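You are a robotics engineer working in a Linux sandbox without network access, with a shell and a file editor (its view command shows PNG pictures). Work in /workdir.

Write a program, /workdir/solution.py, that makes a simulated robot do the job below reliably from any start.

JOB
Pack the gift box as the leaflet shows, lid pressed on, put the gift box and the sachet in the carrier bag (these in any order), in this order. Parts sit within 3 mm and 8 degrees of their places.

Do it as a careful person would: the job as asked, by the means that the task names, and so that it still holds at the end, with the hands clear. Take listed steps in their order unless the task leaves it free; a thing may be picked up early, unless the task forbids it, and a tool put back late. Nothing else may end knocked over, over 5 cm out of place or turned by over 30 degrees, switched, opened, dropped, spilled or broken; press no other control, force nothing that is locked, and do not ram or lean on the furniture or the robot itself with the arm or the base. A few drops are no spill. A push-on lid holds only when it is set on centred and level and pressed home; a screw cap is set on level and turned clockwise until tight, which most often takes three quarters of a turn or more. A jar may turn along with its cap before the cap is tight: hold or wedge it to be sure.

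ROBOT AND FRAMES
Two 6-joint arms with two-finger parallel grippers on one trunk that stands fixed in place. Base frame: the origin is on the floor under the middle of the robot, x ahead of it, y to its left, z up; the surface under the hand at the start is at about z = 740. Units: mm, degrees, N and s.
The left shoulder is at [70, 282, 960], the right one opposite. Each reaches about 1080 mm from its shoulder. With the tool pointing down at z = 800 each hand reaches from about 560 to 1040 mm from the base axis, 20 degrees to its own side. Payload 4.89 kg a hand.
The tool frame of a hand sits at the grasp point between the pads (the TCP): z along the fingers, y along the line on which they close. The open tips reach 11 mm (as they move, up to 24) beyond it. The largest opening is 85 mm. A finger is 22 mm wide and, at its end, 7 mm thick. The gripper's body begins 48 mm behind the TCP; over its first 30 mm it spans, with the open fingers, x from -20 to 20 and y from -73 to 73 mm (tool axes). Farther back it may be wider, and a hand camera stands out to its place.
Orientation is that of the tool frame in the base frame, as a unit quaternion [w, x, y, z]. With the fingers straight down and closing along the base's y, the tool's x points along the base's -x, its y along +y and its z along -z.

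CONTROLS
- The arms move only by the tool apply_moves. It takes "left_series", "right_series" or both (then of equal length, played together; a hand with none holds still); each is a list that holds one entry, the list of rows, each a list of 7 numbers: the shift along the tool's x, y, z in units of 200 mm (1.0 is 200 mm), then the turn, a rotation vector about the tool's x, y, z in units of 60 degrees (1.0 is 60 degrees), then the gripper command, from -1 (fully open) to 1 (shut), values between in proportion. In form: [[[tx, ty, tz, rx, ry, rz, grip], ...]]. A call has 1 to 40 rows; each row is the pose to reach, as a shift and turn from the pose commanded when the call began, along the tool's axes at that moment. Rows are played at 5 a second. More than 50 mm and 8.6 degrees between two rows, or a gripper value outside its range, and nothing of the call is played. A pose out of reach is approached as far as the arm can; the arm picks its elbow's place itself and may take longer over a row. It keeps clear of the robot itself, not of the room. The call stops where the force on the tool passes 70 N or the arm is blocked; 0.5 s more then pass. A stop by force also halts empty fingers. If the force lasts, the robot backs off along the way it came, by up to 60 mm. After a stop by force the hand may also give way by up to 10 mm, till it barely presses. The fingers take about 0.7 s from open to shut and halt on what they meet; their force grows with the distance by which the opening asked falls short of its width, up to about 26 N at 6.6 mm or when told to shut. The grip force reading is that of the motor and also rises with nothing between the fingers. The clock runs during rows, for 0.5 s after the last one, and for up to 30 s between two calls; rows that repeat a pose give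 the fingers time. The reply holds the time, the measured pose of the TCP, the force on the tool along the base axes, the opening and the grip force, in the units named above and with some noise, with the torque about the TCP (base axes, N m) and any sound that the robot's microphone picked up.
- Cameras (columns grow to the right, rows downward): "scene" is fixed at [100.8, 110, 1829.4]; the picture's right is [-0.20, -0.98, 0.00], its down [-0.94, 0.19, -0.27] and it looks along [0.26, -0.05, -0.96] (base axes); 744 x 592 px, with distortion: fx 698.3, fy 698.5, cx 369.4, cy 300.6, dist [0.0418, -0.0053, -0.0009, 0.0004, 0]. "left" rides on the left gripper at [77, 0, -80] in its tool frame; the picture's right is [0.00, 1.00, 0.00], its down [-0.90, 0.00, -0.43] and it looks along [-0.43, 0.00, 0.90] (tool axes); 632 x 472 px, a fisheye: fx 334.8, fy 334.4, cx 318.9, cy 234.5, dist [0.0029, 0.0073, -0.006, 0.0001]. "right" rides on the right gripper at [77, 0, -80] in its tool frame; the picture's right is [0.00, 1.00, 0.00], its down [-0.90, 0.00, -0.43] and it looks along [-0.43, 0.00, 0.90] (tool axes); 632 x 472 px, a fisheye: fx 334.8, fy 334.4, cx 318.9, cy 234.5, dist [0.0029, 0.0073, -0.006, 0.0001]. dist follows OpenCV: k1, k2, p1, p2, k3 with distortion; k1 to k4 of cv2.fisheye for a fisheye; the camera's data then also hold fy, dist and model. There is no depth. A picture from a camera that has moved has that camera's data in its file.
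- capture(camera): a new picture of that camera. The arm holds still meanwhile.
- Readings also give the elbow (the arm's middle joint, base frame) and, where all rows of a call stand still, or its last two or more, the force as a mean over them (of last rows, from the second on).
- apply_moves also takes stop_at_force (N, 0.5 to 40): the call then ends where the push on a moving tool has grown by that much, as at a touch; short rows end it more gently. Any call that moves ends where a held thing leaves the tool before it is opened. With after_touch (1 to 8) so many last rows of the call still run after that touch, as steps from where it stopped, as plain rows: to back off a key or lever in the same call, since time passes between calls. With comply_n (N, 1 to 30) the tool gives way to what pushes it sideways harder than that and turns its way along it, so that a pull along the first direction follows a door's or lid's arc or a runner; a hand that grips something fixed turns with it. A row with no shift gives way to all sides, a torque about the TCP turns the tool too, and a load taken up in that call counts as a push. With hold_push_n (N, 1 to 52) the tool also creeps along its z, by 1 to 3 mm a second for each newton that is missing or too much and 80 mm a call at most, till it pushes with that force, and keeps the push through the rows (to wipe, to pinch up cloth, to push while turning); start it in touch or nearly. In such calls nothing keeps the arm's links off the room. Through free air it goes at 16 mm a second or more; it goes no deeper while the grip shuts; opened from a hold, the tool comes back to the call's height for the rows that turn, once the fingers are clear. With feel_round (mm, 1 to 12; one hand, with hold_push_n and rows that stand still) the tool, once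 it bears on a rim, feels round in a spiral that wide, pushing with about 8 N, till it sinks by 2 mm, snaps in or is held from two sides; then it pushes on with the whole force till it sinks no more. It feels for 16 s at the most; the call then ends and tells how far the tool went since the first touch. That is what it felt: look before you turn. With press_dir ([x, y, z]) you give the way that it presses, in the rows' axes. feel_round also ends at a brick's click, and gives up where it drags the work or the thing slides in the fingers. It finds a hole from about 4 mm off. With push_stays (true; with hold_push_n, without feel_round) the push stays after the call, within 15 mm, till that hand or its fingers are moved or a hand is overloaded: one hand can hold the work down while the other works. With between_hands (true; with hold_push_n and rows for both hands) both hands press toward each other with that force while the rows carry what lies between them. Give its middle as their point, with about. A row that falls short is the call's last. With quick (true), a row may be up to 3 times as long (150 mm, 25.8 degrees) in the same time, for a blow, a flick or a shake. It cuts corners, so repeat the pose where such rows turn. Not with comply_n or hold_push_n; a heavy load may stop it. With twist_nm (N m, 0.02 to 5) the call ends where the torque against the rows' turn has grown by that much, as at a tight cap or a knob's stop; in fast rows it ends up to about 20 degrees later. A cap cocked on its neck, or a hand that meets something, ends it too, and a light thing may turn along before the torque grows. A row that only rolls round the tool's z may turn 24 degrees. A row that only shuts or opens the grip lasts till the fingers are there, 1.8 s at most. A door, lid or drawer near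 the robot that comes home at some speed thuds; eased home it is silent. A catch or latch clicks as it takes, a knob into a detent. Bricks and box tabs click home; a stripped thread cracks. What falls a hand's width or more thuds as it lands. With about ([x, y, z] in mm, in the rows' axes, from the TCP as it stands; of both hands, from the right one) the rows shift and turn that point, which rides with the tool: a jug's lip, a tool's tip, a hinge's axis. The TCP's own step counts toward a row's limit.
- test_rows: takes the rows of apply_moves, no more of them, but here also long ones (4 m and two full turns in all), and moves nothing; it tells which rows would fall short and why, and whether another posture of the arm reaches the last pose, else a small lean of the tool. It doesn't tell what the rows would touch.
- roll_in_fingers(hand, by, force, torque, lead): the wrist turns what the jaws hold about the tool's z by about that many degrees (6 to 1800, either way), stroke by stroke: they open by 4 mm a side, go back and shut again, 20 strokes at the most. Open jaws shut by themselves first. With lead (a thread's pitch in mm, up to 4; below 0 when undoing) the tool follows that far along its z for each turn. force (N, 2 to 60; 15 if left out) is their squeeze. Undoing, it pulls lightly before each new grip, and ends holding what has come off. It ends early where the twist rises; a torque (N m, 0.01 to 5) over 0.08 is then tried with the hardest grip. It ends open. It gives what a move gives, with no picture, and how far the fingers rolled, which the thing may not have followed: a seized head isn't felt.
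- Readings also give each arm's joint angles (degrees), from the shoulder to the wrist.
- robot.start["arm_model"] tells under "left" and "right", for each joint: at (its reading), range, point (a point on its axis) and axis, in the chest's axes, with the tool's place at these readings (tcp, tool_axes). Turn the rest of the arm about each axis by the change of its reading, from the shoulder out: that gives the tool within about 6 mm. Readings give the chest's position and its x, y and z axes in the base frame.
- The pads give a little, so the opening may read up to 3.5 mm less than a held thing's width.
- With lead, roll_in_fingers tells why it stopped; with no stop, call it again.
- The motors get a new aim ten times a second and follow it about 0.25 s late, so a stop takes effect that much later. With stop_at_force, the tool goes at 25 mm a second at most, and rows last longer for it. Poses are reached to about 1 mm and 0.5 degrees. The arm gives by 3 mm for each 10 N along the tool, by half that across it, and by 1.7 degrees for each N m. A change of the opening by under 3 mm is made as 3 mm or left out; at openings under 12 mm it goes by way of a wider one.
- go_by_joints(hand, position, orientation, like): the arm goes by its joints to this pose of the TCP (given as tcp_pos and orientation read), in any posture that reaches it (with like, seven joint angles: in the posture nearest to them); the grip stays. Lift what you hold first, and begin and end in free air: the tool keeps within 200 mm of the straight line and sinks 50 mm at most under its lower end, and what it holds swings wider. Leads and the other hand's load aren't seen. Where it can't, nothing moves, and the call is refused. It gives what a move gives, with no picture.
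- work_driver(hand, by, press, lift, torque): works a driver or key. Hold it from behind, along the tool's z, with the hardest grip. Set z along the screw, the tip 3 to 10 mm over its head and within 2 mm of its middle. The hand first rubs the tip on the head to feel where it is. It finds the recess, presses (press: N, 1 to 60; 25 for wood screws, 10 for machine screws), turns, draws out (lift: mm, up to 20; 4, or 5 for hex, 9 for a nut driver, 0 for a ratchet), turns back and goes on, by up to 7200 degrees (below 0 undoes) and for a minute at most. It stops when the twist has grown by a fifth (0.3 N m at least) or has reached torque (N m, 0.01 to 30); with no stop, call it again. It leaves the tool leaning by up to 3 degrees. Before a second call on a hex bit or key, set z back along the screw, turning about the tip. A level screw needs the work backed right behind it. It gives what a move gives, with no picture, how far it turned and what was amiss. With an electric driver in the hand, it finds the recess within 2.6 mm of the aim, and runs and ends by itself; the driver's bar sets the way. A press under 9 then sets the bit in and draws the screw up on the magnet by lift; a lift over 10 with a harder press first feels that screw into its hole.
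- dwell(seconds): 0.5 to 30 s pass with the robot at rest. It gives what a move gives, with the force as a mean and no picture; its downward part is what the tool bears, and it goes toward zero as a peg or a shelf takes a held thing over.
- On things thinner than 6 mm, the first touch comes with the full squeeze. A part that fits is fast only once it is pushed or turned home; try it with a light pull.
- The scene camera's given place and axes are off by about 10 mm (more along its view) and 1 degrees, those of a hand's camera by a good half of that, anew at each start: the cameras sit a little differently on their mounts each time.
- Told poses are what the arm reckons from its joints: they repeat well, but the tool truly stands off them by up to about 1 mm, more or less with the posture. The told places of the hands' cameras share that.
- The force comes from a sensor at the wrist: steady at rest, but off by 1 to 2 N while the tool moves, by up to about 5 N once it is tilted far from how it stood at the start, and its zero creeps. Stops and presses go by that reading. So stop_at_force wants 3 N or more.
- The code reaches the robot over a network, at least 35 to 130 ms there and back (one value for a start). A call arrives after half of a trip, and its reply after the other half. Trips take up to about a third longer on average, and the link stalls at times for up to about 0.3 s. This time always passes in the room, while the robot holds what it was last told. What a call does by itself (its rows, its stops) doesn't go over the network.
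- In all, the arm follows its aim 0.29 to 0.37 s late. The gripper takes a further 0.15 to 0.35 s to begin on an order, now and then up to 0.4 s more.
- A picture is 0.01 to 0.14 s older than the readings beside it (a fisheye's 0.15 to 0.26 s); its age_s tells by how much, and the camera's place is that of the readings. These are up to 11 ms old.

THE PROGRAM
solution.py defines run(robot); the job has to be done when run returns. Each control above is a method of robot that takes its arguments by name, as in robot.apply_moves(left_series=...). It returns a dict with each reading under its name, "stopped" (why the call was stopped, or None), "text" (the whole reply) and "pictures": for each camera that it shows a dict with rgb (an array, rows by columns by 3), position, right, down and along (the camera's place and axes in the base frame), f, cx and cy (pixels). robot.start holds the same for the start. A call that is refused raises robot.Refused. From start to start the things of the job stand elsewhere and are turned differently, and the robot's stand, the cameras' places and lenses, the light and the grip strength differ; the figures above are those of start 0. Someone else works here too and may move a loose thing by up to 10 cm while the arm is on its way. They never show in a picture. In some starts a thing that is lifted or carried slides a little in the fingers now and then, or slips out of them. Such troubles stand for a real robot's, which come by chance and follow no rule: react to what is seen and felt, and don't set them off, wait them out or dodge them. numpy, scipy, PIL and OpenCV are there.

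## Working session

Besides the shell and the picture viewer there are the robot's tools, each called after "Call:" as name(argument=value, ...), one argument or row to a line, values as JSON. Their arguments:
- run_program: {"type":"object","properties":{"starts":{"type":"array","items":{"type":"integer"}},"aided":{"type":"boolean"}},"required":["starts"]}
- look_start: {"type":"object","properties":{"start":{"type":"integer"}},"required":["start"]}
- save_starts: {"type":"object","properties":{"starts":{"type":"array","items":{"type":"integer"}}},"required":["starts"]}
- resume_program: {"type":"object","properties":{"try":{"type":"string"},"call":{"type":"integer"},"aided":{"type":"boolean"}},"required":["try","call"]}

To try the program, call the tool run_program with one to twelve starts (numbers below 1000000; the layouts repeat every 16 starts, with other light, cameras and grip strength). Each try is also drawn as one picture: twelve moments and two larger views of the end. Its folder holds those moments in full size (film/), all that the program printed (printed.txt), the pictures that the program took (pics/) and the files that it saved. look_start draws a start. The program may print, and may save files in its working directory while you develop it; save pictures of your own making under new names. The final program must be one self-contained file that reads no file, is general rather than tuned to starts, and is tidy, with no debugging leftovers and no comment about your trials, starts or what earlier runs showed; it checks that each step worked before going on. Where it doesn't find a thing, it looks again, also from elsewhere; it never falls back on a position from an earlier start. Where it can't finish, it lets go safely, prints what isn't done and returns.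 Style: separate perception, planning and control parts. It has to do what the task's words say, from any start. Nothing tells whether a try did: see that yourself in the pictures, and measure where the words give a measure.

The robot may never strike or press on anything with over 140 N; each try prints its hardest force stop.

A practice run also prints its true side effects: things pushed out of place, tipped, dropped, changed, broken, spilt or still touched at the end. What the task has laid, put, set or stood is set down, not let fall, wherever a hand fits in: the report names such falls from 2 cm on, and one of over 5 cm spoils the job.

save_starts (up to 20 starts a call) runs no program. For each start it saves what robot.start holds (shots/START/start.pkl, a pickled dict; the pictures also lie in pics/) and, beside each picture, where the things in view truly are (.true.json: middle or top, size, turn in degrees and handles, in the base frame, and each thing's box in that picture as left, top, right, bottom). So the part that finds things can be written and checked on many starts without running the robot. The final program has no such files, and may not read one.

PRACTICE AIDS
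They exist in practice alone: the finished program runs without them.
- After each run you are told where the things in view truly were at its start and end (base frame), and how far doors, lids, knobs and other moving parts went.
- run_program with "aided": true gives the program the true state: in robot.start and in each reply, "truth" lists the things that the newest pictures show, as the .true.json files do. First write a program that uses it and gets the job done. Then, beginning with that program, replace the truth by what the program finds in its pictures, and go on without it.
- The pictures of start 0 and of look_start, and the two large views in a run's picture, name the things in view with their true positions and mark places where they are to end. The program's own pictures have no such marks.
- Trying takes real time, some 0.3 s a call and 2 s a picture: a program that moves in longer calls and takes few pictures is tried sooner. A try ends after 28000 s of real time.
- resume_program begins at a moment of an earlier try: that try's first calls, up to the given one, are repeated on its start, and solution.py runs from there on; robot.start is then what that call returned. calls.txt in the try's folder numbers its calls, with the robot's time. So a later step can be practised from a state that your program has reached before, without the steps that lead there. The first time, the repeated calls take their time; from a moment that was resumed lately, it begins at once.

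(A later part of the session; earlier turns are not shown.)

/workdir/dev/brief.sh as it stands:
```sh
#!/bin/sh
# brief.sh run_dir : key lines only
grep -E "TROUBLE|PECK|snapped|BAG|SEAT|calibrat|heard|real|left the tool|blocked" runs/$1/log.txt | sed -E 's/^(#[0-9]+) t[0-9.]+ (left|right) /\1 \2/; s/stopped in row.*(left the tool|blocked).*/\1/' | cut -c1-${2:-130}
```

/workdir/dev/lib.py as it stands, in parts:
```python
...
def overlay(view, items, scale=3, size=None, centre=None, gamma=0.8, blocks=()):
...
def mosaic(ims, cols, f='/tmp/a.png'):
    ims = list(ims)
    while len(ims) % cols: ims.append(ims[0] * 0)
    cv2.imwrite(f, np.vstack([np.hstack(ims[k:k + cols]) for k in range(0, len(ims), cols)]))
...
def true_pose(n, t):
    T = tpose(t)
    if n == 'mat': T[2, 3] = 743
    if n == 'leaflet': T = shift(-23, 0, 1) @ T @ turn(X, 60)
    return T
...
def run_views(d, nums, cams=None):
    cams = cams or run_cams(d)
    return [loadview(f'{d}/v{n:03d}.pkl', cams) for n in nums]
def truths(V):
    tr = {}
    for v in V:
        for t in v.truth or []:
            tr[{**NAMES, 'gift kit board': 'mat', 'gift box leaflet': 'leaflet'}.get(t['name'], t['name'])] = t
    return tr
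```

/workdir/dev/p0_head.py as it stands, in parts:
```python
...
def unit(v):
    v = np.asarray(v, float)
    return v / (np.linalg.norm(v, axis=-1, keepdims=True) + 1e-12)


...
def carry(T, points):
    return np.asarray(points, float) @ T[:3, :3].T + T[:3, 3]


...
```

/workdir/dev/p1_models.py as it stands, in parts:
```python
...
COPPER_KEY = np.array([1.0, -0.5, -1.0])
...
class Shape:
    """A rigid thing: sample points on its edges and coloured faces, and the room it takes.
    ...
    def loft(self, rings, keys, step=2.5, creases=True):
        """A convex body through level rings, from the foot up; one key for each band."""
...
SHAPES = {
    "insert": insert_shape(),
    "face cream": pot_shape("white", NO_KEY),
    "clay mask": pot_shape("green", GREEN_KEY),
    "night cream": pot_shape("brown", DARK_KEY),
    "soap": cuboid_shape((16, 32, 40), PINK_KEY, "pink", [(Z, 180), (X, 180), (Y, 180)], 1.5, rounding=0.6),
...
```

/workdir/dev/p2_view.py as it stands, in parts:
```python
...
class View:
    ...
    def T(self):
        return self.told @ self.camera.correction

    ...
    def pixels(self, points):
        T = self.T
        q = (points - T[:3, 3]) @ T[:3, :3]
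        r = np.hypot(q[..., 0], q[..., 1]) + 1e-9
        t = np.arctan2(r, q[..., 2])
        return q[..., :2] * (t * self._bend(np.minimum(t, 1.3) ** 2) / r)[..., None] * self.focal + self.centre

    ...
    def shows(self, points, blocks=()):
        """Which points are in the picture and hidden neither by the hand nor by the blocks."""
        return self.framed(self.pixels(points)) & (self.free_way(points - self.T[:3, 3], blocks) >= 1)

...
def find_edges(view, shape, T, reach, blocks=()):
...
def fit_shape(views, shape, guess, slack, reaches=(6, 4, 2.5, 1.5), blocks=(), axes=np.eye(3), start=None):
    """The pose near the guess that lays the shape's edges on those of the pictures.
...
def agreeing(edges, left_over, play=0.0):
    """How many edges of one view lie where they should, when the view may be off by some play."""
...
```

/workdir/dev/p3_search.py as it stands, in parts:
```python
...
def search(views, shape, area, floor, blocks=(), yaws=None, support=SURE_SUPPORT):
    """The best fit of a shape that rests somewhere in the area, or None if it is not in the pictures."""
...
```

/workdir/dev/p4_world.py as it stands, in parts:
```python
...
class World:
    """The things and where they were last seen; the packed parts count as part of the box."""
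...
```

```bash
cd /workdir && for s in 0 9 10 5; do echo "== $s"; grep -n -A22 "===== put the sachet into the bag 0" runs/014_start$s/log.txt | cut -c1-170 | tail -16; done
```

```text
== 0
449-#338 t543.5 right  [430.2, -237.5, 1051.6] F [0.1, -0.1, 0.0] w 0.0 21.3  
450-#339 capture right
451-bag refit 3 [np.float64(0.8), np.float64(0.77)] 415 col 0.85 moved [ 1.27 -0.57 -0.09] err [0.1 0.6 0.4] tilt 0.0
452-sachet transfers [('left', 8.1, False), ('left', 8.1, False), ('left', 8.4, False), ('left', 8.4, False)]
453-#341 t557.6 right  [310.1, -352.9, 1069.8] F [0.4, 0.2, 0.0] w 0.0 20.4  
454-#345 t562.8 left  [611.7, 314.5, 864.3] F [-0.2, 0.3, -0.1] w 70.8 0.0  
455-#346 capture left
456-sachet refit 1 [np.float64(0.86), np.float64(0.61)] 110 col 0.70 moved [-1.4  -1.51  0.46] err [-0.9  0.2  1.1] tilt 98.9
457-sachet newest 0.86 110
458-#347 t564.5 left  [611.8, 314.7, 863.4] F [-0.8, 0.1, -0.1] w 85.1 0.0  
459-#349 t570.7 left  [604.3, 332.8, 839.5] F [-0.3, -0.2, 0.0] w 85.1 0.1  
460-#350 capture left
461-sachet refit 2 [np.float64(0.8), np.float64(0.66)] 222 col 0.82 moved [ 0.08 -0.34 -0.34] err [-0.8 -0.2  0.8] tilt 99.1
462-sachet newest 0.76 112
463-#351 t572.6 left  [596.9, 331.3, 795.0] F [-0.3, 0.0, 0.4] w 85.1 0.1  
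464-#352 capture left
== 9
556-#421 t724.6 right  [383.5, -189.2, 1051.5] F [-0.2, -0.4, -0.2] w 0.0 21.3  
557-#422 capture right
558-bag refit 3 [np.float64(0.72), np.float64(0.71)] 461 col 0.84 moved [ 1.71  0.4  -0.  ] err [ 2.  -0.1  0.5] tilt 0.0
559-sachet transfers [('right', 1.7, True)]
560-#425 t727.0 right  [383.5, -189.2, 1051.5] F [-0.1, -0.2, -0.1] w 34.0 0.1  
561-#427 t733.9 right  [401.9, 158.6, 974.6] F [0.1, -0.3, -0.1] w 34.0 0.0  
562-#428 t739.0 right  [413.5, 383.4, 923.2] F [-0.2, -0.3, -0.1] w 34.0 0.1  
563-#429 capture right
564-sachet refit 1 [np.float64(0.4), np.float64(0.4)] 104 col 0.67 moved [ 3.01 -0.75  0.03] err [ 3.4  0.1 -0.5] tilt 0.0
565-TROUBLE the sachet is not where it was
566-===== put the sachet into the bag 1
567-#431 t746.3 right  [375.2, 164.2, 942.3] F [0.0, -0.1, 0.0] w 34.0 0.0  
568-#432 t752.5 right  [343.2, -11.7, 959.0] F [-0.2, -0.5, 0.4] w 34.0 0.1  
569-#433 capture right
570-#435 t755.0 right  [350.7, 175.0, 961.6] F [0.0, -0.1, 0.6] w 34.0 0.2  
571-#436 capture right
== 10
562-#424 t727.5 right  [483.2, -238.2, 1051.3] F [0.4, 0.0, 0.6] w 0.0 19.8  
563-#425 capture right
564-bag refit 3 [np.float64(0.74), np.float64(0.72)] 447 col 0.83 moved [0.68 0.35 0.02] err [1.4 0.8 0.5] tilt 0.0
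565-sachet transfers [('left', 1.1, True)]
566-#427 t733.0 right  [309.5, -353.2, 1070.3] F [0.7, -0.1, 0.4] w 0.0 19.5  
567-#431 t738.5 left  [364.5, 377.1, 898.6] F [-0.7, 0.0, 0.9] w 70.3 0.1  
568-#432 capture left
569-sachet refit 1 [np.float64(0.91), np.float64(0.91)] 106 col 1.00 moved [ 0.06 -0.31  0.09] err [-0.1  0.9  0.6] tilt 0.0
570-sachet newest 0.91 106
571-#433 t740.5 left  [364.5, 377.1, 898.6] F [-0.9, 0.2, 0.8] w 34.3 0.1  
572-#435 t745.8 left  [365.1, 388.8, 917.5] F [-0.6, -0.5, -0.1] w 34.3 0.0  
573-#436 capture left
574-sachet refit 2 [np.float64(0.65), np.float64(0.65)] 210 col 0.97 moved [-0.02  0.03 -0.02] err [-0.1  0.9  0.5] tilt 0.0
575-sachet newest 0.36 104
576-TROUBLE the sachet is not where it was
577-===== put the sachet into the bag 1
== 5
553-#425 t736.0 right  [431.4, -288.8, 1051.6] F [0.2, 0.5, -0.1] w 0.0 26.6  
554-#426 capture right
555-bag refit 3 [np.float64(0.72), np.float64(0.7)] 456 col 0.86 moved [ 0.71 -0.77  0.07] err [0.3 0.7 0.6] tilt 0.0
556-sachet transfers [('right', 0.9, True)]
557-#430 t742.1 right  [429.4, 310.0, 905.6] F [-0.6, 0.3, 0.3] w 0.0 27.0  
558-#431 capture right
559-sachet refit 1 [np.float64(0.87), np.float64(0.81)] 106 col 0.96 moved [-1.14  0.14  0.06] err [-0.4  0.9 -0.4] tilt 0.0
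560-sachet newest 0.86 106
561-#432 t743.9 right  [429.5, 309.9, 905.7] F [-1.0, 0.4, 0.2] w 34.0 0.0  
562-#434 t748.6 right  [423.1, 298.1, 923.6] F [0.3, 0.8, -0.1] w 34.0 0.0  
563-#435 capture right
564-sachet refit 2 [np.float64(0.67), np.float64(0.65)] 210 col 0.90 moved [0.03 0.1  0.03] err [-0.3  0.9 -0.4] tilt 0.0
565-sachet newest 0.43 104
566-#436 t750.5 right  [424.0, 297.6, 878.8] F [-0.1, 0.4, 1.1] w 34.0 0.0  
567-#437 capture right
568-sachet refit 3 [np.float64(0.59), np.float64(0.57)] 322 col 0.87 moved [0.01 0.05 0.01] err [-0.3  1.  -0.4] tilt 0.0
```

```bash
cd /workdir && cat > /tmp/t1.py <<'E'
exec(open('/workdir/dev/lib.py').read())
ims=[]
for d,nums in (('runs/014_start10',[432,436]),('runs/014_start5',[431,435,437]),('runs/014_start9',[429])):
    V=run_views(d,nums); tr=truths(V); T=true_pose('sachet',tr['sachet'])
    for v in V:
        ims.append(overlay(v,[],scale=2.5,size=(520,520),centre=v.pixels(T[:3,3]+20*Z)))
mosaic(ims,3)
E
python3 /tmp/t1.py
```

```text
(no output)
```

View /tmp/a.png

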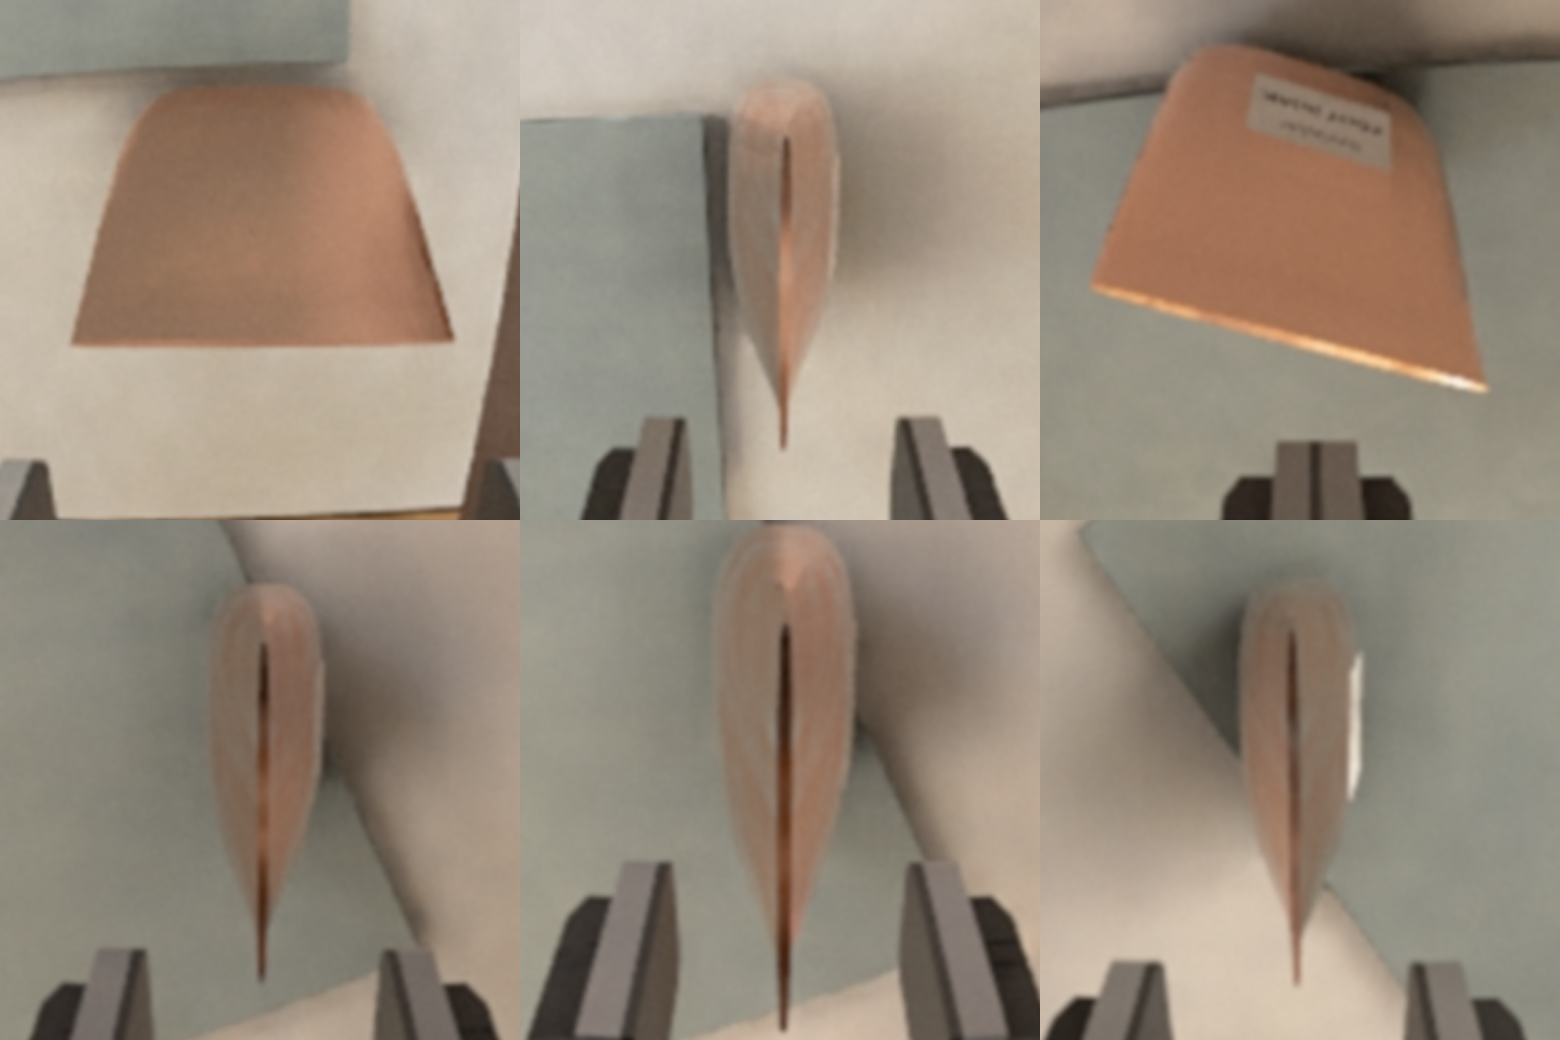

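```bash
cd /workdir && for s in 0 9 10 5; do echo "== $s"; grep -B1 "^sachet refit" runs/014_start$s/log.txt | grep -E "capture|refit" | cut -c1-120 | head -30; done
```

```text
== 0
lid refit 6 [np.float64(0.93), np.float64(0.92)] 810 col 0.99 moved [-0.11 -0.23 -0.57] err [ 0.4  0.6 -0.4] tilt 0.0
sachet refit 6 [np.float64(0.85), np.float64(0.71)] 465 col 0.89 moved [0.08 0.42 0.48] err [0.5 1.7 0.6] tilt 99.1
#346 capture left
sachet refit 1 [np.float64(0.86), np.float64(0.61)] 110 col 0.70 moved [-1.4  -1.51  0.46] err [-0.9  0.2  1.1] tilt 98.
#350 capture left
sachet refit 2 [np.float64(0.8), np.float64(0.66)] 222 col 0.82 moved [ 0.08 -0.34 -0.34] err [-0.8 -0.2  0.8] tilt 99.1
#352 capture left
sachet refit 3 [np.float64(0.76), np.float64(0.67)] 334 col 0.87 moved [0.2  0.38 0.11] err [-0.6  0.2  0.9] tilt 99.1
#375 capture left
sachet refit 6 [np.float64(0.0), np.float64(0.0)] 384 col 0.33 moved [ 0.22  0.41 -0.17] err [ 148.6   30.6 -197.3] tilt
== 9
lid refit 6 [np.float64(0.89), np.float64(0.89)] 720 col 0.95 moved [-0.09 -0.11 -0.29] err [ 0.1  1.  -0.5] tilt 0.0
sachet refit 6 [np.float64(0.77), np.float64(0.77)] 456 col 0.84 moved [-0.01 -0.01  0.17] err [ 0.2  0.8 -0.5] tilt 0.0
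lid refit 3 [np.float64(0.91), np.float64(0.92)] 588 col 0.98 moved [ 1.01 -0.63 -0.21] err [ 1.1  0.4 -0.7] tilt 0.0
sachet refit 3 [np.float64(0.92), np.float64(0.92)] 64 col 0.88 moved [ 1.95 -0.6   0.02] err [ 2.2  0.2 -0.5] tilt 0.0
lid refit 6 [np.float64(0.86), np.float64(0.86)] 812 col 0.94 moved [-0.94  0.45  0.23] err [ 0.2  0.9 -0.5] tilt 0.0
sachet refit 6 [np.float64(0.69), np.float64(0.69)] 408 col 0.83 moved [-1.76  0.71 -0.03] err [ 0.4  0.9 -0.5] tilt 0.0
#429 capture right
sachet refit 1 [np.float64(0.4), np.float64(0.4)] 104 col 0.67 moved [ 3.01 -0.75  0.03] err [ 3.4  0.1 -0.5] tilt 0.0
#439 capture right
sachet refit 3 [np.float64(0.91), np.float64(0.89)] 63 col 0.86 moved [-1.28 -1.81  0.76] err [ 2.5  0.6 -0.5] tilt 0.0
#455 capture right
sachet refit 1 [np.float64(0.43), np.float64(0.41)] 104 col 0.68 moved [ 2.28 -0.75  0.01] err [ 4.8 -0.1 -0.5] tilt 0.0
#465 capture right
sachet refit 3 [np.float64(0.71), np.float64(0.71)] 239 col 0.82 moved [ 0.06  0.12 -0.05] err [ 2.3  0.2 -0.4] tilt 0.0
#481 capture right
sachet refit 1 [np.float64(0.46), np.float64(0.48)] 104 col 0.60 moved [ 4.24 -1.47 -0.06] err [ 6.5 -1.3 -0.5] tilt 0.0
#491 capture right
sachet refit 3 [np.float64(0.93), np.float64(0.9)] 116 col 0.88 moved [-0.31 -0.61  0.11] err [ 2.3  0.2 -0.5] tilt 0.0
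#507 capture right
sachet refit 1 [np.float64(0.43), np.float64(0.44)] 104 col 0.67 moved [ 3.31 -0.66 -0.04] err [ 5.6 -0.4 -0.5] tilt 0.0
#517 capture right
sachet refit 3 [np.float64(0.61), np.float64(0.6)] 148 col 0.78 moved [-0.17 -0.29  0.41] err [ 2.3  0.3 -0.5] tilt 0.0
#533 capture right
sachet refit 1 [np.float64(0.43), np.float64(0.45)] 104 col 0.60 moved [ 3.86 -0.94 -0.01] err [ 6.2 -0.6 -0.5] tilt 0.0
#540 capture right
sachet refit 2 [np.float64(0.72), np.float64(0.7)] 40 col 0.80 moved [0.37 0.16 0.55] err [  4.1  21.5 -35.3] tilt 99.1
#557 capture left
sachet refit 1 [np.float64(0.15), np.float64(0.15), np.float64(0.14)] 110 col 0.64 moved [-0.66  0.98 -0.  ] err [  3.4 
#576 capture left
sachet refit 6 [np.float64(0.81), np.float64(0.81)] 453 col 0.83 moved [ 0.02  0.03 -0.05] err [ 0.5  0.8 -0.5] tilt 0.0
== 10
lid refit 6 [np.float64(0.91), np.float64(0.91)] 812 col 0.96 moved [-0.04 -0.    0.05] err [-0.   0.4 -0.7] tilt 0.0
sachet refit 6 [np.float64(0.74), np.float64(0.71)] 291 col 1.00 moved [-0.09 -0.13  1.08] err [-0.4  1.3  0.4] tilt 0.0
lid refit 6 [np.float64(0.84), np.float64(0.84)] 779 col 0.90 moved [0.17 0.17 0.11] err [ 0.2  0.6 -0.5] tilt 0.0
sachet refit 6 [np.float64(0.66), np.float64(0.64)] 399 col 1.01 moved [ 0.2  -0.18  0.05] err [-0.2  1.2  0.5] tilt 0.0
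#432 capture left
sachet refit 1 [np.float64(0.91), np.float64(0.91)] 106 col 1.00 moved [ 0.06 -0.31  0.09] err [-0.1  0.9  0.6] tilt 0.0
#436 capture left
sachet refit 2 [np.float64(0.65), np.float64(0.65)] 210 col 0.97 moved [-0.02  0.03 -0.02] err [-0.1  0.9  0.5] tilt 0.0
#454 capture left
sachet refit 6 [np.float64(0.67), np.float64(0.66)] 395 col 0.99 moved [-0.08 -0.11  0.61] err [-0.1  1.   0.4] tilt 0.0
#473 capture left
sachet refit 1 [np.float64(0.91), np.float64(0.91)] 106 col 1.00 moved [-0.46 -0.73  0.11] err [-0.5  0.3  0.5] tilt 0.0
#476 capture left
sachet refit 2 [np.float64(0.66), np.float64(0.66)] 210 col 0.97 moved [ 0.05  0.01 -0.03] err [-0.5  0.3  0.5] tilt 0.0
#494 capture left
sachet refit 6 [np.float64(0.7), np.float64(0.69)] 365 col 1.01 moved [ 0.06 -0.11  0.3 ] err [0.1 1.  0.5] tilt 0.0
#513 capture left
sachet refit 1 [np.float64(0.93), np.float64(0.91)] 106 col 1.00 moved [-0.23 -0.35  0.07] err [-0.2  0.7  0.6] tilt 0.0
#516 capture left
sachet refit 2 [np.float64(0.67), np.float64(0.66)] 210 col 0.98 moved [-0.01  0.02 -0.01] err [-0.2  0.7  0.6] tilt 0.0
#534 capture left
sachet refit 6 [np.float64(0.72), np.float64(0.7)] 327 col 1.01 moved [-0.02 -0.06  0.87] err [-0.1  1.3  0.4] tilt 0.0
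#553 capture left
sachet refit 1 [np.float64(0.91), np.float64(0.89)] 106 col 1.00 moved [-0.23 -0.48  0.12] err [-0.4  0.8  0.6] tilt 0.0
#556 capture left
sachet refit 2 [np.float64(0.66), np.float64(0.65)] 210 col 0.97 moved [-0.02  0.08 -0.04] err [-0.4  0.9  0.5] tilt 0.0
#574 capture left
sachet refit 6 [np.float64(0.77), np.float64(0.74)] 302 col 1.01 moved [ 0.01 -0.29  1.1 ] err [-0.1  1.2  0.4] tilt 0.0
#593 capture left
sachet refit 1 [np.float64(0.89), np.float64(0.87)] 106 col 1.00 moved [-0.04 -0.36  0.13] err [-0.1  0.8  0.6] tilt 0.0
== 5
lid refit 5 [np.float64(0.79), np.float64(0.78)] 438 col 0.89 moved [ 0.13 -0.1  -0.79] err [-0.7 -1.1 -0.5] tilt 0.0
sachet refit 5 [np.float64(0.78), np.float64(0.78)] 439 col 0.97 moved [-0.13 -0.13  0.62] err [-0.6  0.3 -0.6] tilt 0.0
lid refit 5 [np.float64(0.92), np.float64(0.92)] 582 col 0.99 moved [0.03 1.63 0.12] err [-0.6  0.5 -0.4] tilt 0.0
sachet refit 5 [np.float64(0.72), np.float64(0.72)] 291 col 0.92 moved [1.33 0.38 0.12] err [ 0.8  0.7 -0.5] tilt 0.0
#431 capture right
sachet refit 1 [np.float64(0.87), np.float64(0.81)] 106 col 0.96 moved [-1.14  0.14  0.06] err [-0.4  0.9 -0.4] tilt 0.0
#435 capture right
sachet refit 2 [np.float64(0.67), np.float64(0.65)] 210 col 0.90 moved [0.03 0.1  0.03] err [-0.3  0.9 -0.4] tilt 0.0
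#437 capture right
sachet refit 3 [np.float64(0.59), np.float64(0.57)] 322 col 0.87 moved [0.01 0.05 0.01] err [-0.3  1.  -0.4] tilt 0.0
```

```bash
cd /workdir && cat > /tmp/t2.py <<'E'
exec(open('/workdir/dev/lib.py').read())
def make(profile, ex=0.55, step=3.0):
    shape = Shape((82, 34, 95), [(Z, 180), (unit((0, 1, -0.16)), 360)])
    t = (np.arange(28) + 0.5) * 2 * np.pi / 28
    section = np.column_stack([np.sign(f(t)) * np.abs(f(t)) ** ex for f in (np.cos, np.sin)])
    rings = [np.column_stack([section * (a, b), np.full(len(t), z)]) for z, a, b in profile]
    shape.loft(rings, [COPPER_KEY], step, creases=False)
    return shape
sets=[]
import re
def nums(d,lo,hi): return [int(f[-7:-4]) for f in sorted(glob.glob(d+'/v*.pkl')) if lo<=int(f[-7:-4])<=hi]
for d,ns in (('runs/014_start10',nums('runs/014_start10',432,476)),('runs/014_start5',[431,435,437]),('runs/014_start9',[429,455,481,507]),('runs/014_start0',[346,350,352])):
    V=run_views(d,ns); tr=truths(V[:1]); T=true_pose('sachet',tr['sachet'])
    w=World()
    if 'start0' in d:
        fit=search(V,SHAPES['sachet'],[(c-60,c+60) for c in T[:2,3]],743); T=fit.T
    V=[v for v in V if v.shows(carry(T,SHAPES['sachet'].corners)).mean()>0.9]
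    print(d,len(V))
    sets.append((V,T))
Z0=[-47.5,-42,-33,-20,-6,8,20,30,47.5]
P0=[(-47.5, 35, 15.8), (-35, 37.4, 16.9), (-18, 38.8, 15.8), (5, 39.9, 11), (28, 40.6, 5.6), (47.5, 41, 1)]
a0=np.interp(Z0,*np.array(P0).T[[0,1]]); b0=np.interp(Z0,*np.array(P0).T[[0,2]]); b0[-2:]=1.1; b0[-3]=4.5; b0[-4]=9
def score(a,b,ex,verbose=False,refit=False):
    sh=make(list(zip(Z0,a,b)),ex); tot=[]
    for k,(V,T) in enumerate(sets):
        if refit:
            T=fit_shape(V,sh,T,[1.5,1.5,1,0.5,0.5,2],(3,2,1.5)).T; sets[k]=(V,T)
        r=[]
        for v in V:
            e=find_edges(v,sh,T,2); r.append(agreeing(e,e.offset,0.5)/(e.expected.sum()+3))
        if verbose: print(np.round(r,2))
        tot.append(np.mean(r))
    return np.mean(tot)
print('old'); 
sh=make(P0)
for V,T in sets:
    T=fit_shape(V,sh,T,[1.5,1.5,1,0.5,0.5,2],(3,2,1.5)).T
    print(np.round([agreeing(e,e.offset,0.5)/(e.expected.sum()+3) for e in (find_edges(v,sh,T,2) for v in V)],2))
a,b,ex=a0,b0,0.55
best=score(a,b,ex,True,True)
for it,st in enumerate((1,0.7,0.5,0.3)):
    for k in range(len(Z0)):
        for arr in (a,b):
            for s in (st,-st):
                arr[k]+=s
                sc=score(a,b,ex) if arr[k]>0.9 else 0
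                if sc>best+0.0007: best=sc;break
                arr[k]-=s
    for s in (0.08*st,-0.08*st):
        sc=score(a,b,ex+s)
        if sc>best: best=sc;ex+=s;break
    best=score(a,b,ex,False,True)
    print(it,best,a.round(1),b.round(1),ex,flush=True)
score(a,b,ex,True)
E
time python3 /tmp/t2.py
```

```text
runs/014_start10 6
runs/014_start5 3
runs/014_start9 4
runs/014_start0 3
old
[0.9  0.37 0.5  0.75 0.89 0.39]
[0.87 0.44 0.4 ]
[0.37 0.39 0.39 0.39]
[0.75 0.77 0.73]
[0.88 0.54 0.61 0.75 0.86 0.57]
[0.83 0.74 0.71]
[0.56 0.63 0.63 0.61]
[0.86 0.76 0.73]
0 0.746739983380461 [35.  36.1 37.6 38.6 39.4 40.  40.4 40.6 41. ] [15.8 16.3 16.8 14.9 13.3  9.   4.5  1.1  1.1] 0.55
1 0.7549473567831764 [35.  36.1 37.6 38.6 39.4 40.  41.1 40.6 41. ] [15.8 16.3 16.1 14.9 13.3  9.   4.5  1.1  1.1] 0.55
2 0.7625576596732364 [35.  36.1 37.6 39.1 39.4 40.  41.1 41.1 41. ] [15.8 16.3 16.1 14.9 13.3  9.5  4.5  1.1  1.1] 0.55
3 0.7690126694957484 [35.  36.1 37.6 39.1 39.7 40.  40.8 41.1 41. ] [15.8 16.3 16.1 14.6 13.3  9.5  4.5  1.1  1.1] 0.55
[0.92 0.63 0.65 0.78 0.9  0.62]
[0.83 0.81 0.78]
[0.63 0.76 0.73 0.76]
[0.81 0.82 0.77]
real	0m7.262s
user	0m7.300s
sys	0m0.132s
```

```bash
cd /workdir && for s in 5 10 0; do echo "== $s"; grep -n -B7 -A4 "left the tool" runs/014_start$s/log.txt | grep -v "refit\|newest" | cut -c1-230; done; grep -l "left the tool" runs/*/log.txt runs/*/printed.txt
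```

```text
== 5
283-#229 capture right
286-#230 t399.8 right  [307.5, 51.4, 826.3] F [-0.7, -0.1, 0.4] w 52.5 0.0  
287-#231 t402.3 right {'stop_at_force': 6} [307.7, 51.6, 796.2] F [-0.6, 0.5, 0.5] w 52.5 0.0  
288-#232 t404.0 right  [307.5, 51.4, 796.3] F [-0.3, 0.1, 3.8] w 33.6 19.0  
289-TRUTH night cream [307.0, 51.0, 766.0] -> [305.0, 54.0, 766.0] 0
290:#233 t405.7 right  [307.2, 51.3, 821.4] F [-0.5, 0.2, -0.3] w 29.6 0.2 stopped in row 5 (right hand): the held thing left the tool; the commanded pose is now the measured one ['stopped in row 5 (right hand): the held thing lef
291-TROUBLE what the hand held has slipped out
292-===== pack the night cream 1
293-#234 t409.0 right {'stop_at_force': 8} [307.1, 50.9, 881.3] F [-0.4, 0.0, 0.3] w 29.6 0.1  
294-#236 t415.7 right  [374.2, -101.7, 953.1] F [-0.5, 0.3, 0.2] w 29.6 0.0  
== 10
286-#226 t388.9 left {'stop_at_force': 6} [528.2, 384.9, 793.0] F [0.4, -0.4, 1.2] w 52.1 0.0  
287-#227 t390.4 left  [528.2, 385.0, 793.1] F [0.0, -0.3, 1.3] w 34.0 11.6  
288-TRUTH night cream [528.0, 378.0, 763.0] -> [527.0, 378.0, 787.0] 12
289-#228 t392.2 left  [527.9, 385.1, 817.5] F [0.3, -0.5, -0.7] w 34.0 11.8  
290-#229 t393.8 left  [528.0, 385.1, 817.6] F [0.0, -0.4, -0.7] w 34.0 11.5  
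291-night cream lifted, weight 1.90 error [ 0.15 -0.    0.27 -0.    0.13  0.  ]
292-TRUTH night cream [527.0, 378.0, 787.0] -> [536.0, 316.0, 766.0] 0
293:#231 t396.2 left  [539.5, 289.1, 833.4] F [0.3, 0.5, 0.9] w 29.0 0.0 stopped in row 8 (left hand): the held thing left the tool; the commanded pose is now the measured one ['stopped in row 8 (left hand): the held thing left th
294-TROUBLE what the hand held has slipped out
295-===== pack the night cream 1
296-#232 t399.8 left {'stop_at_force': 8} [539.8, 298.7, 892.6] F [0.0, -0.3, 0.6] w 29.0 0.1  
297-#234 t406.1 left  [445.3, -63.2, 957.8] F [-0.6, 0.3, 0.4] w 29.0 0.0  
== 0
463-#351 t572.6 left  [596.9, 331.3, 795.0] F [-0.3, 0.0, 0.4] w 85.1 0.1  
464-#352 capture left
467-#353 t574.3 left  [596.9, 331.3, 795.1] F [-0.5, -0.2, 0.5] w 85.1 0.0  
468-#354 t576.7 left {'stop_at_force': 6} [593.1, 334.1, 765.2] F [-0.4, -0.3, 0.5] w 85.1 0.0  
469-#355 t578.2 left  [593.2, 334.0, 765.9] F [0.4, -0.3, 1.7] w 72.9 2.1  
470:#356 t580.2 left  [593.2, 333.8, 765.9] F [-0.2, 0.1, 1.9] w 73.1 11.9 stopped in row 2 (left hand): the held thing left the tool; the commanded pose is now the measured one ['stopped in row 2 (left hand): the held thing left 
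471-TROUBLE what the hand held has slipped out
472-===== put the sachet into the bag 1
473-#357 t583.5 left {'stop_at_force': 8} [602.1, 330.4, 825.0] F [-0.1, -0.2, -1.2] w 69.9 3.2  
474-#359 t589.4 left  [393.1, -43.3, 958.2] F [-0.6, 0.6, -0.6] w 69.9 3.2  
runs/004_start14/log.txt
runs/007_start3/log.txt
runs/008_start3/log.txt
runs/014_start0/log.txt
runs/014_start10/log.txt
runs/014_start5/log.txt
```

```bash
cd /workdir && for d in 004_start14 007_start3 008_start3; do echo "== $d"; grep -n -B5 -A2 "left the tool" runs/$d/log.txt | cut -c1-260; done; ls runs
```

```text
== 004_start14
158-#111 capture left
159-soap near [361.75 113.8  748.03] 0.36925393801637835 [ -2.37  -8.49 133.95]
160-#112 t218.4 left  [360.0, 110.5, 808.0] F [-0.5, 0.3, 0.6] w 49.6 0.1  
161-#113 t221.0 left {'stop_at_force': 6} [359.7, 110.3, 777.6] F [-0.3, 0.2, 0.7] w 49.6 0.1  
162-#114 t227.0 left  [359.6, 110.3, 779.2] F [-1.6, -0.7, 5.2] w 0.0 11.1  
163:#115 t228.2 left  [360.1, 110.2, 803.5] F [0.2, 0.5, 0.1] w 0.0 16.5 stopped in row 3 (left hand): the held thing left the tool; the commanded pose is now the measured one ['stopped in row 3 (left hand): the held thing left the tool; the commanded pose is 
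164-#116 capture left
165-soap held [-0.24 -0.02 -0.    0.01 -0.06 -0.  ] 0.014695001928059757 [1.84 0.47 1.5  1.   4.96 1.  ]
== 007_start3
42-sachet [ 0.89  1.12 -0.19 -0.02 -0.26 -0.04] 0.6316274509177328
43-#42 t430.2 right {'stop_at_force': 6} [613.6, 175.3, 855.4] F [0.2, 0.0, 0.2] w 40.0 0.0  
44-#43 t432.1 right  [613.6, 175.2, 855.4] F [0.7, 0.3, 0.9] w 2.2 16.7  
45-#44 t434.4 right  [614.2, 174.6, 894.8] F [-0.2, 0.3, -1.0] w 2.2 15.7  
46-#45 capture right
47:#46 t438.5 right  [552.6, -223.0, 999.9] F [-0.2, -0.1, 0.3] w 0.0 17.4 stopped in row 17 (right hand): the held thing left the tool; the commanded pose is now the measured one ['heard: thud', 'stopped in row 17 (right hand): the held thing left the tool; t
48-#47 capture right
49-#48 t443.3 right  [531.1, -374.4, 912.7] F [-0.6, 0.4, 0.4] w 0.0 17.9  
== 008_start3
9-#8 capture left
10-#9 t26.8 right {'seconds': 8} [541.5, -358.3, 1200.6] F [-0.3, 0.5, -0.7] w 85.1 0.0  
11-#10 t30.7 left  [514.8, 325.2, 865.4] F [0.2, -0.9, 0.4] w 2.2 16.1  
12-#11 t34.4 left  [614.3, 175.2, 865.1] F [-0.3, 0.1, -0.3] w 2.2 16.7  
13-#12 t38.1 left  [513.4, 324.8, 865.5] F [0.4, -1.2, 0.4] w 2.2 17.0  
14:#13 t41.1 left  [612.8, 176.1, 865.4] F [0.4, 0.1, 0.8] w 0.0 15.2 stopped in row 13 (left hand): the held thing left the tool; the commanded pose is now the measured one ['stopped in row 13 (left hand): the held thing left the tool; the commanded pose is n
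15-#14 capture left
16-#15 t42.9 left {'stop_at_force': 3} [613.2, 175.1, 858.6] F [0.8, -0.1, 1.0] w 0.0 15.6 stopped in row 6 (left hand): the force on the tool changed by as much as was asked; the commanded pose now lies on the row's line, as far along as the tool got ["stoppe
002_start2
003_start6
004_start14
005_start3
006_start3
007_start3
008_start3
009_start16
009_start17
009_start18
009_start19
009_start20
009_start21
009_start22
009_start23
010_start24
010_start25
010_start26
010_start27
010_start28
010_start29
010_start30
010_start31
011_start35
011_start37
012_start3
012_start5
013_start0
013_start10
013_start5
013_start9
014_start0
014_start10
014_start5
014_start9
```

```bash
cd /workdir && for s in 0 5 9 10; do echo "== $s"; sh dev/brief.sh 014_start$s | grep -v "sachet is not" | tail -32; grep -c capture runs/014_start$s/log.txt; done; cat dev/ed.py
```

```text
== 0
calibration starts 1 support 0.90
calibrated left [ 4.78 -2.92 -6.34  0.22 -0.43  0.33] [0.] [1.28 1.33 1.53] [array([0.5, 0.1, 0.2]), array([0.5, 0.5, 0. ])]
calibration starts 1 support 0.92
calibrated right [-0.72 -7.37 21.03  0.08  0.35  0.36] [0.] [1.61 1.66 1.9 ] [array([-1. ,  0.5,  0.1]), array([-1. ,  0.9, -0.2])
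insert PECK 0 short 0.5
insert SEAT [-0.37 -1.49 -0.03  0.33  0.06 -0.11] s 0.90 342 col 0.60
face cream PECK 0 short 1.7
face cream SEAT [-0.33 -0.65  2.13  0.44  1.39 -0.03] s 0.80 96 col 0.88
clay mask PECK 0 short 2.0
clay mask SEAT [-0.35  0.57  1.6   0.15  1.18 -0.05] s 0.79 95 col 0.90
night cream PECK 0 short 1.3
night cream SEAT [ 1.12 -0.6   1.97 -0.45  1.65 -0.  ] s 0.68 94 col 0.90
soap PECK 0 short 2.2
soap SEAT [-0.01 -1.41  1.88  0.45  1.14  0.3 ] s 0.92 84 col 1.01
tag PECK 0 short -0.0
tag SEAT [-1.32 -0.58 -0.56  0.28 -0.76 -0.83] s 0.93 55 col 0.98
lid PECK 0 short -0.2
#278 right [485.1, 25.7, 798.8] F [-0.3, 0.2, 0.2] w 68.8 0.0  ['heard: snap']
snapped True height -0.0
lid SEAT [-0.8  -1.12  0.45  0.04  0.12  0.07] s 0.94 140 col 1.01
box BAG short -2.0
#356 left [593.2, 333.8, 765.9] F [-0.2, 0.1, 1.9] w 73.1 11.9 left the tool
TROUBLE what the hand held has slipped out
real 1746
166
== 5
calibration starts 1 support 0.94
calibrated left [-2.53  0.22 -0.26 -0.09 -0.23 -0.06] [0.] [1.03 1.01 1.13] [array([-1.1, -0.3, -0.3]), array([-0.6, -0. , -0.4])]
calibration starts 1 support 0.93
calibrated right [-0.85 -1.76  2.07 -0.59 -0.21 -0.05] [0.] [1.29 1.34 1.56] [array([-0.6,  0.2,  0.1]), array([ 0.3,  0.3, -0.4])
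insert PECK 0 short 0.7
insert SEAT [-1.05  0.23  0.21  0.03 -0.01  0.05] s 0.91 330 col 0.89
face cream PECK 0 short 2.4
face cream SEAT [-1.14  0.2   2.71  0.11 -0.17 -0.02] s 0.77 96 col 0.81
clay mask PECK 0 short 2.1
clay mask SEAT [-1.27 -0.32  2.23 -0.11  0.77  0.01] s 0.79 95 col 0.85
#233 right [307.2, 51.3, 821.4] F [-0.5, 0.2, -0.3] w 29.6 0.2 left the tool
TROUBLE what the hand held has slipped out
night cream PECK 0 short 0.9
night cream SEAT [ 0.84 -0.27  1.63  0.08  0.46 -0.07] s 0.70 95 col 0.78
soap PECK 0 short 1.8
soap SEAT [-0.02 -0.16  1.85  0.23  1.   -0.3 ] s 0.94 84 col 1.01
tag PECK 0 short -0.4
tag SEAT [-1.1  -0.01  0.03 -0.02  0.27  0.61] s 0.35 83 col 0.69
lid PECK 0 short 6.4
#369 left{'hold_push_n': 17} [497.7, 9.0, 819.1] F [-2.2, 0.3, 17.1] w 0.0 24.0  ['heard: snap']
snapped True height -1.9
lid SEAT [ 1.25  1.45 -0.81 -0.61  2.21  0.78] s 0.74 140 col 0.88
box BAG short -2.5
sachet BAG short -2.8
real 1299
102
== 9
calibration starts 1 support 0.75
calibrated left [ 1.16  2.77  4.21  0.49 -0.26 -0.14] [0.] [1.19 1.19 1.34] [array([-0.1,  0.6, -0.2]), array([0.7, 0.6, 0. ])]
calibration starts 1 support 0.91
calibrated right [ 3.74 -0.97  7.58 -0.1  -0.04  0.14] [0.] [1.25 1.26 1.42] [array([ 1. , -0.2, -0.2]), array([ 2.1, -0.2, -0.2])
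insert PECK 0 short 0.2
insert SEAT [ 0.98 -0.03 -0.02  0.43 -0.04 -0.39] s 0.88 330 col 0.87
face cream PECK 0 short 2.0
face cream SEAT [ 0.74  0.18  1.04  0.12  1.68 -0.  ] s 0.75 93 col 0.82
TROUBLE there is no free way for the right hand
clay mask PECK 0 short 1.0
clay mask SEAT [ 0.4   0.46  1.34 -0.12 -0.1  -0.06] s 0.80 93 col 0.90
night cream PECK 0 short 1.6
night cream SEAT [-0.73  0.71  0.82 -0.06  1.25 -0.02] s 0.77 93 col 0.81
TROUBLE there is no room to take the soap
soap PECK 0 short 0.9
soap SEAT [-0.03  0.5   1.38 -0.26 -0.58 -0.3 ] s 0.94 84 col 1.01
tag PECK 0 short -0.1
tag SEAT [-1.48 -0.07  0.36  0.04 -0.81  0.28] s 0.93 57 col 0.80
lid PECK 0 short 2.1
#366 left{'hold_push_n': 17} [399.8, 122.4, 819.7] F [-3.0, -0.6, 18.3] w 0.0 15.6  ['heard: snap']
snapped True height -1.5
lid SEAT [ 3.4  -0.25 -0.98 -0.05 -0.55 -0.26] s 0.94 140 col 1.01
box BAG short -2.5
real 1502
141
== 10
calibration starts 1 support 0.88
calibrated left [ -1.45  -1.07 -16.93  -0.27   0.69  -0.05] [0.] [1.29 1.28 1.44] [array([ 0.2, -0. , -0.1]), array([-0.3,  0.9, -
calibration starts 1 support 0.86
calibrated right [-4.52  5.7   3.61  0.28  0.37 -0.13] [0.] [1.45 1.51 1.76] [array([ 1.1, -0.5,  0.1]), array([ 0.7,  0.5, -0.1])
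insert PECK 0 short 0.3
insert SEAT [ 0.67 -1.    0.08 -0.08 -0.38  0.02] s 0.87 318 col 0.79
face cream PECK 0 short 3.1
face cream SEAT [-1.02 -0.54  0.99  0.23  0.86 -0.06] s 0.82 94 col 0.70
clay mask PECK 0 short 2.7
clay mask SEAT [-0.32 -0.56  0.9  -0.06  0.52  0.08] s 0.82 94 col 0.79
#231 left [539.5, 289.1, 833.4] F [0.3, 0.5, 0.9] w 29.0 0.0 left the tool
TROUBLE what the hand held has slipped out
night cream PECK 0 short 1.8
night cream SEAT [ 0.07 -0.17  0.47 -0.29  0.34  0.04] s 0.70 94 col 0.82
soap PECK 0 short 0.3
soap SEAT [ 0.47 -0.29  1.42  0.19  0.14 -0.05] s 0.92 84 col 0.77
tag PECK 0 short -0.2
tag SEAT [-1.34 -0.45  0.73  0.16  1.04 -0.92] s 0.93 57 col 0.98
lid PECK 0 short 1.6
#368 left{'hold_push_n': 17} [572.7, -14.0, 819.6] F [-2.4, 1.4, 16.8] w 0.0 14.2  ['heard: snap']
snapped True height -1.6
lid SEAT [-1.25 -0.61 -0.44  0.43  0.01  0.02] s 0.81 140 col 0.86
box BAG short -3.3
real 1603
163
def sub(f,a,b,n=1):
    f='/workdir/dev/'+f; s=open(f).read(); assert a in s,(f,a); open(f,'w').write(s.replace(a,b,n))
def between(f,a,b,new):
    f='/workdir/dev/'+f; s=open(f).read(); i=s.index(a); j=s.index(b,i+1) if b else len(s); open(f,'w').write(s[:i]+new+s[j:])
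```

```bash
cd /workdir && grep -n -B16 "TROUBLE there is no" runs/014_start9/log.txt | cut -c1-210; grep "TRUTH" runs/014_start5/log.txt | cut -c1-120
```

```text
153-aim error [ 1.   -0.46  0.25  0.36  0.35 -0.05]
154-TRUTH face cream [337.0, 120.0, 796.0] -> [336.0, 121.0, 770.0] 0
155-#133 t212.7 right {'stop_at_force': 4.5} [334.9, 120.0, 800.3] F [0.0, 0.1, 0.4] w 34.0 16.4 stopped in row 15 (right hand): the force on the tool changed by as much as was asked; the commanded pose now lie
156-face cream PECK 0 short 2.0
157-#134 t214.2 right  [334.9, 120.0, 800.3] F [-0.2, 0.2, 0.1] w 43.9 0.0  
158-#135 t216.6 right  [334.8, 120.3, 854.9] F [-0.2, -0.2, -0.4] w 43.9 0.0  
159-#136 t218.3 right  [334.7, 120.3, 854.9] F [-0.1, -0.3, -0.4] w 69.9 0.0  
160-#137 capture right
161-face cream SEAT [ 0.74  0.18  1.04  0.12  1.68 -0.  ] s 0.75 93 col 0.82
162-===== pack the clay mask 0
163-clay mask transfers [('right', 0.8, True), ('left', 0.6, True)]
164-#141 t223.2 right  [269.1, 139.0, 877.6] F [-0.9, 0.2, 0.1] w 69.9 0.0  
165-#142 capture right
166-clay mask refit 1 [np.float64(0.76), np.float64(0.75)] 141 col 1.00 moved [ 1.27 -0.65 -0.34] err [ 1.3  0.2 -0.2] tilt 0.0
167-clay mask newest 0.75 141
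168-#143 t224.9 right  [269.2, 139.1, 877.6] F [-0.8, 0.3, 0.3] w 52.0 0.0  
169:TROUBLE there is no free way for the right hand
--
261-box newest 0.86 220
262-TRUTH night cream [421.0, 123.0, 799.0] -> [419.0, 123.0, 796.0] 2
263-#206 t328.7 left  [421.0, 122.5, 826.5] F [-0.2, -0.5, 0.2] w 34.0 14.9  
264-#207 t329.9 left  [421.9, 123.0, 826.2] F [-0.4, -0.4, -0.1] w 34.0 15.5  
265-aim error [ 0.35 -0.13 -0.38  0.25  0.19  0.21]
266-TRUTH night cream [420.0, 123.0, 796.0] -> [420.0, 123.0, 771.0] 2
267-#208 t333.5 left {'stop_at_force': 4.5} [421.8, 123.7, 801.1] F [-0.6, -0.1, 1.3] w 34.0 14.9 stopped in row 15 (left hand): the force on the tool changed by as much as was asked; the commanded pose now lie
268-night cream PECK 0 short 1.6
269-#209 t334.9 left  [421.7, 123.7, 801.1] F [-0.5, -0.3, 0.3] w 43.9 0.1  
270-#210 t337.2 left  [423.4, 123.2, 856.2] F [-0.8, -0.2, -0.3] w 43.9 0.1  
271-#211 t338.7 left  [423.4, 123.2, 856.2] F [-0.6, 0.0, -0.3] w 69.9 0.0  
272-#212 capture left
273-night cream SEAT [-0.73  0.71  0.82 -0.06  1.25 -0.02] s 0.77 93 col 0.81
274-===== pack the soap 0
275-soap transfers []
276-soap transfers []
277:TROUBLE there is no room to take the soap
TRUTH insert [388.0, -38.0, 758.0] -> [388.0, -38.0, 783.0] 0
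TRUTH insert [497.0, 6.0, 778.0] -> [497.0, 6.0, 762.0] 0
TRUTH face cream [334.0, 337.0, 760.0] -> [333.0, 337.0, 785.0] 0
TRUTH face cream [306.0, 51.0, 791.0] -> [305.0, 51.0, 774.0] 1
TRUTH face cream [305.0, 51.0, 774.0] -> [306.0, 51.0, 766.0] 1
TRUTH face cream [306.0, 51.0, 766.0] -> [306.0, 51.0, 791.0] 0
TRUTH face cream [508.0, 72.0, 798.0] -> [507.0, 73.0, 795.0] 1
TRUTH face cream [507.0, 73.0, 796.0] -> [508.0, 73.0, 770.0] 0
TRUTH clay mask [517.0, 176.0, 766.0] -> [517.0, 176.0, 791.0] 0
TRUTH clay mask [500.0, 32.0, 798.0] -> [501.0, 32.0, 795.0] 0
TRUTH clay mask [501.0, 32.0, 794.0] -> [501.0, 32.0, 770.0] 0
TRUTH night cream [284.0, 253.0, 766.0] -> [284.0, 253.0, 791.0] 0
TRUTH night cream [284.0, 253.0, 791.0] -> [307.0, 51.0, 791.0] 0
TRUTH night cream [307.0, 51.0, 791.0] -> [306.0, 51.0, 775.0] 0
TRUTH night cream [306.0, 51.0, 775.0] -> [307.0, 51.0, 766.0] 0
TRUTH night cream [307.0, 51.0, 766.0] -> [305.0, 54.0, 766.0] 0
TRUTH night cream [305.0, 54.0, 766.0] -> [304.0, 54.0, 791.0] 0
TRUTH night cream [495.0, -11.0, 796.0] -> [495.0, -11.0, 770.0] 1
TRUTH soap [535.0, 300.0, 766.0] -> [535.0, 300.0, 791.0] 0
TRUTH soap [489.0, -46.0, 796.0] -> [489.0, -45.0, 770.0] 1
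TRUTH tag [390.0, 106.0, 766.0] -> [390.0, 106.0, 792.0] 0
TRUTH tag [485.0, -69.0, 797.0] -> [485.0, -69.0, 770.0] 0
TRUTH lid [285.0, -127.0, 767.0] -> [285.0, -127.0, 791.0] 0
TRUTH lid [497.0, 8.0, 783.0] -> [498.0, 7.0, 777.0] 0
TRUTH box [498.0, 7.0, 755.0] -> [498.0, 7.0, 780.0] 0
TRUTH insert [498.0, 8.0, 762.0] -> [498.0, 8.0, 787.0] 0
TRUTH face cream [509.0, 73.0, 770.0] -> [509.0, 73.0, 795.0] 0
TRUTH clay mask [502.0, 32.0, 770.0] -> [501.0, 31.0, 795.0] 0
TRUTH night cream [495.0, -11.0, 770.0] -> [495.0, -11.0, 795.0] 0
TRUTH soap [490.0, -45.0, 770.0] -> [490.0, -46.0, 795.0] 0
TRUTH tag [485.0, -68.0, 770.0] -> [485.0, -68.0, 795.0] 0
TRUTH box [431.0, -390.0, 785.0] -> [432.0, -391.0, 749.0] 0
TRUTH insert [432.0, -390.0, 792.0] -> [432.0, -391.0, 756.0] 0
```

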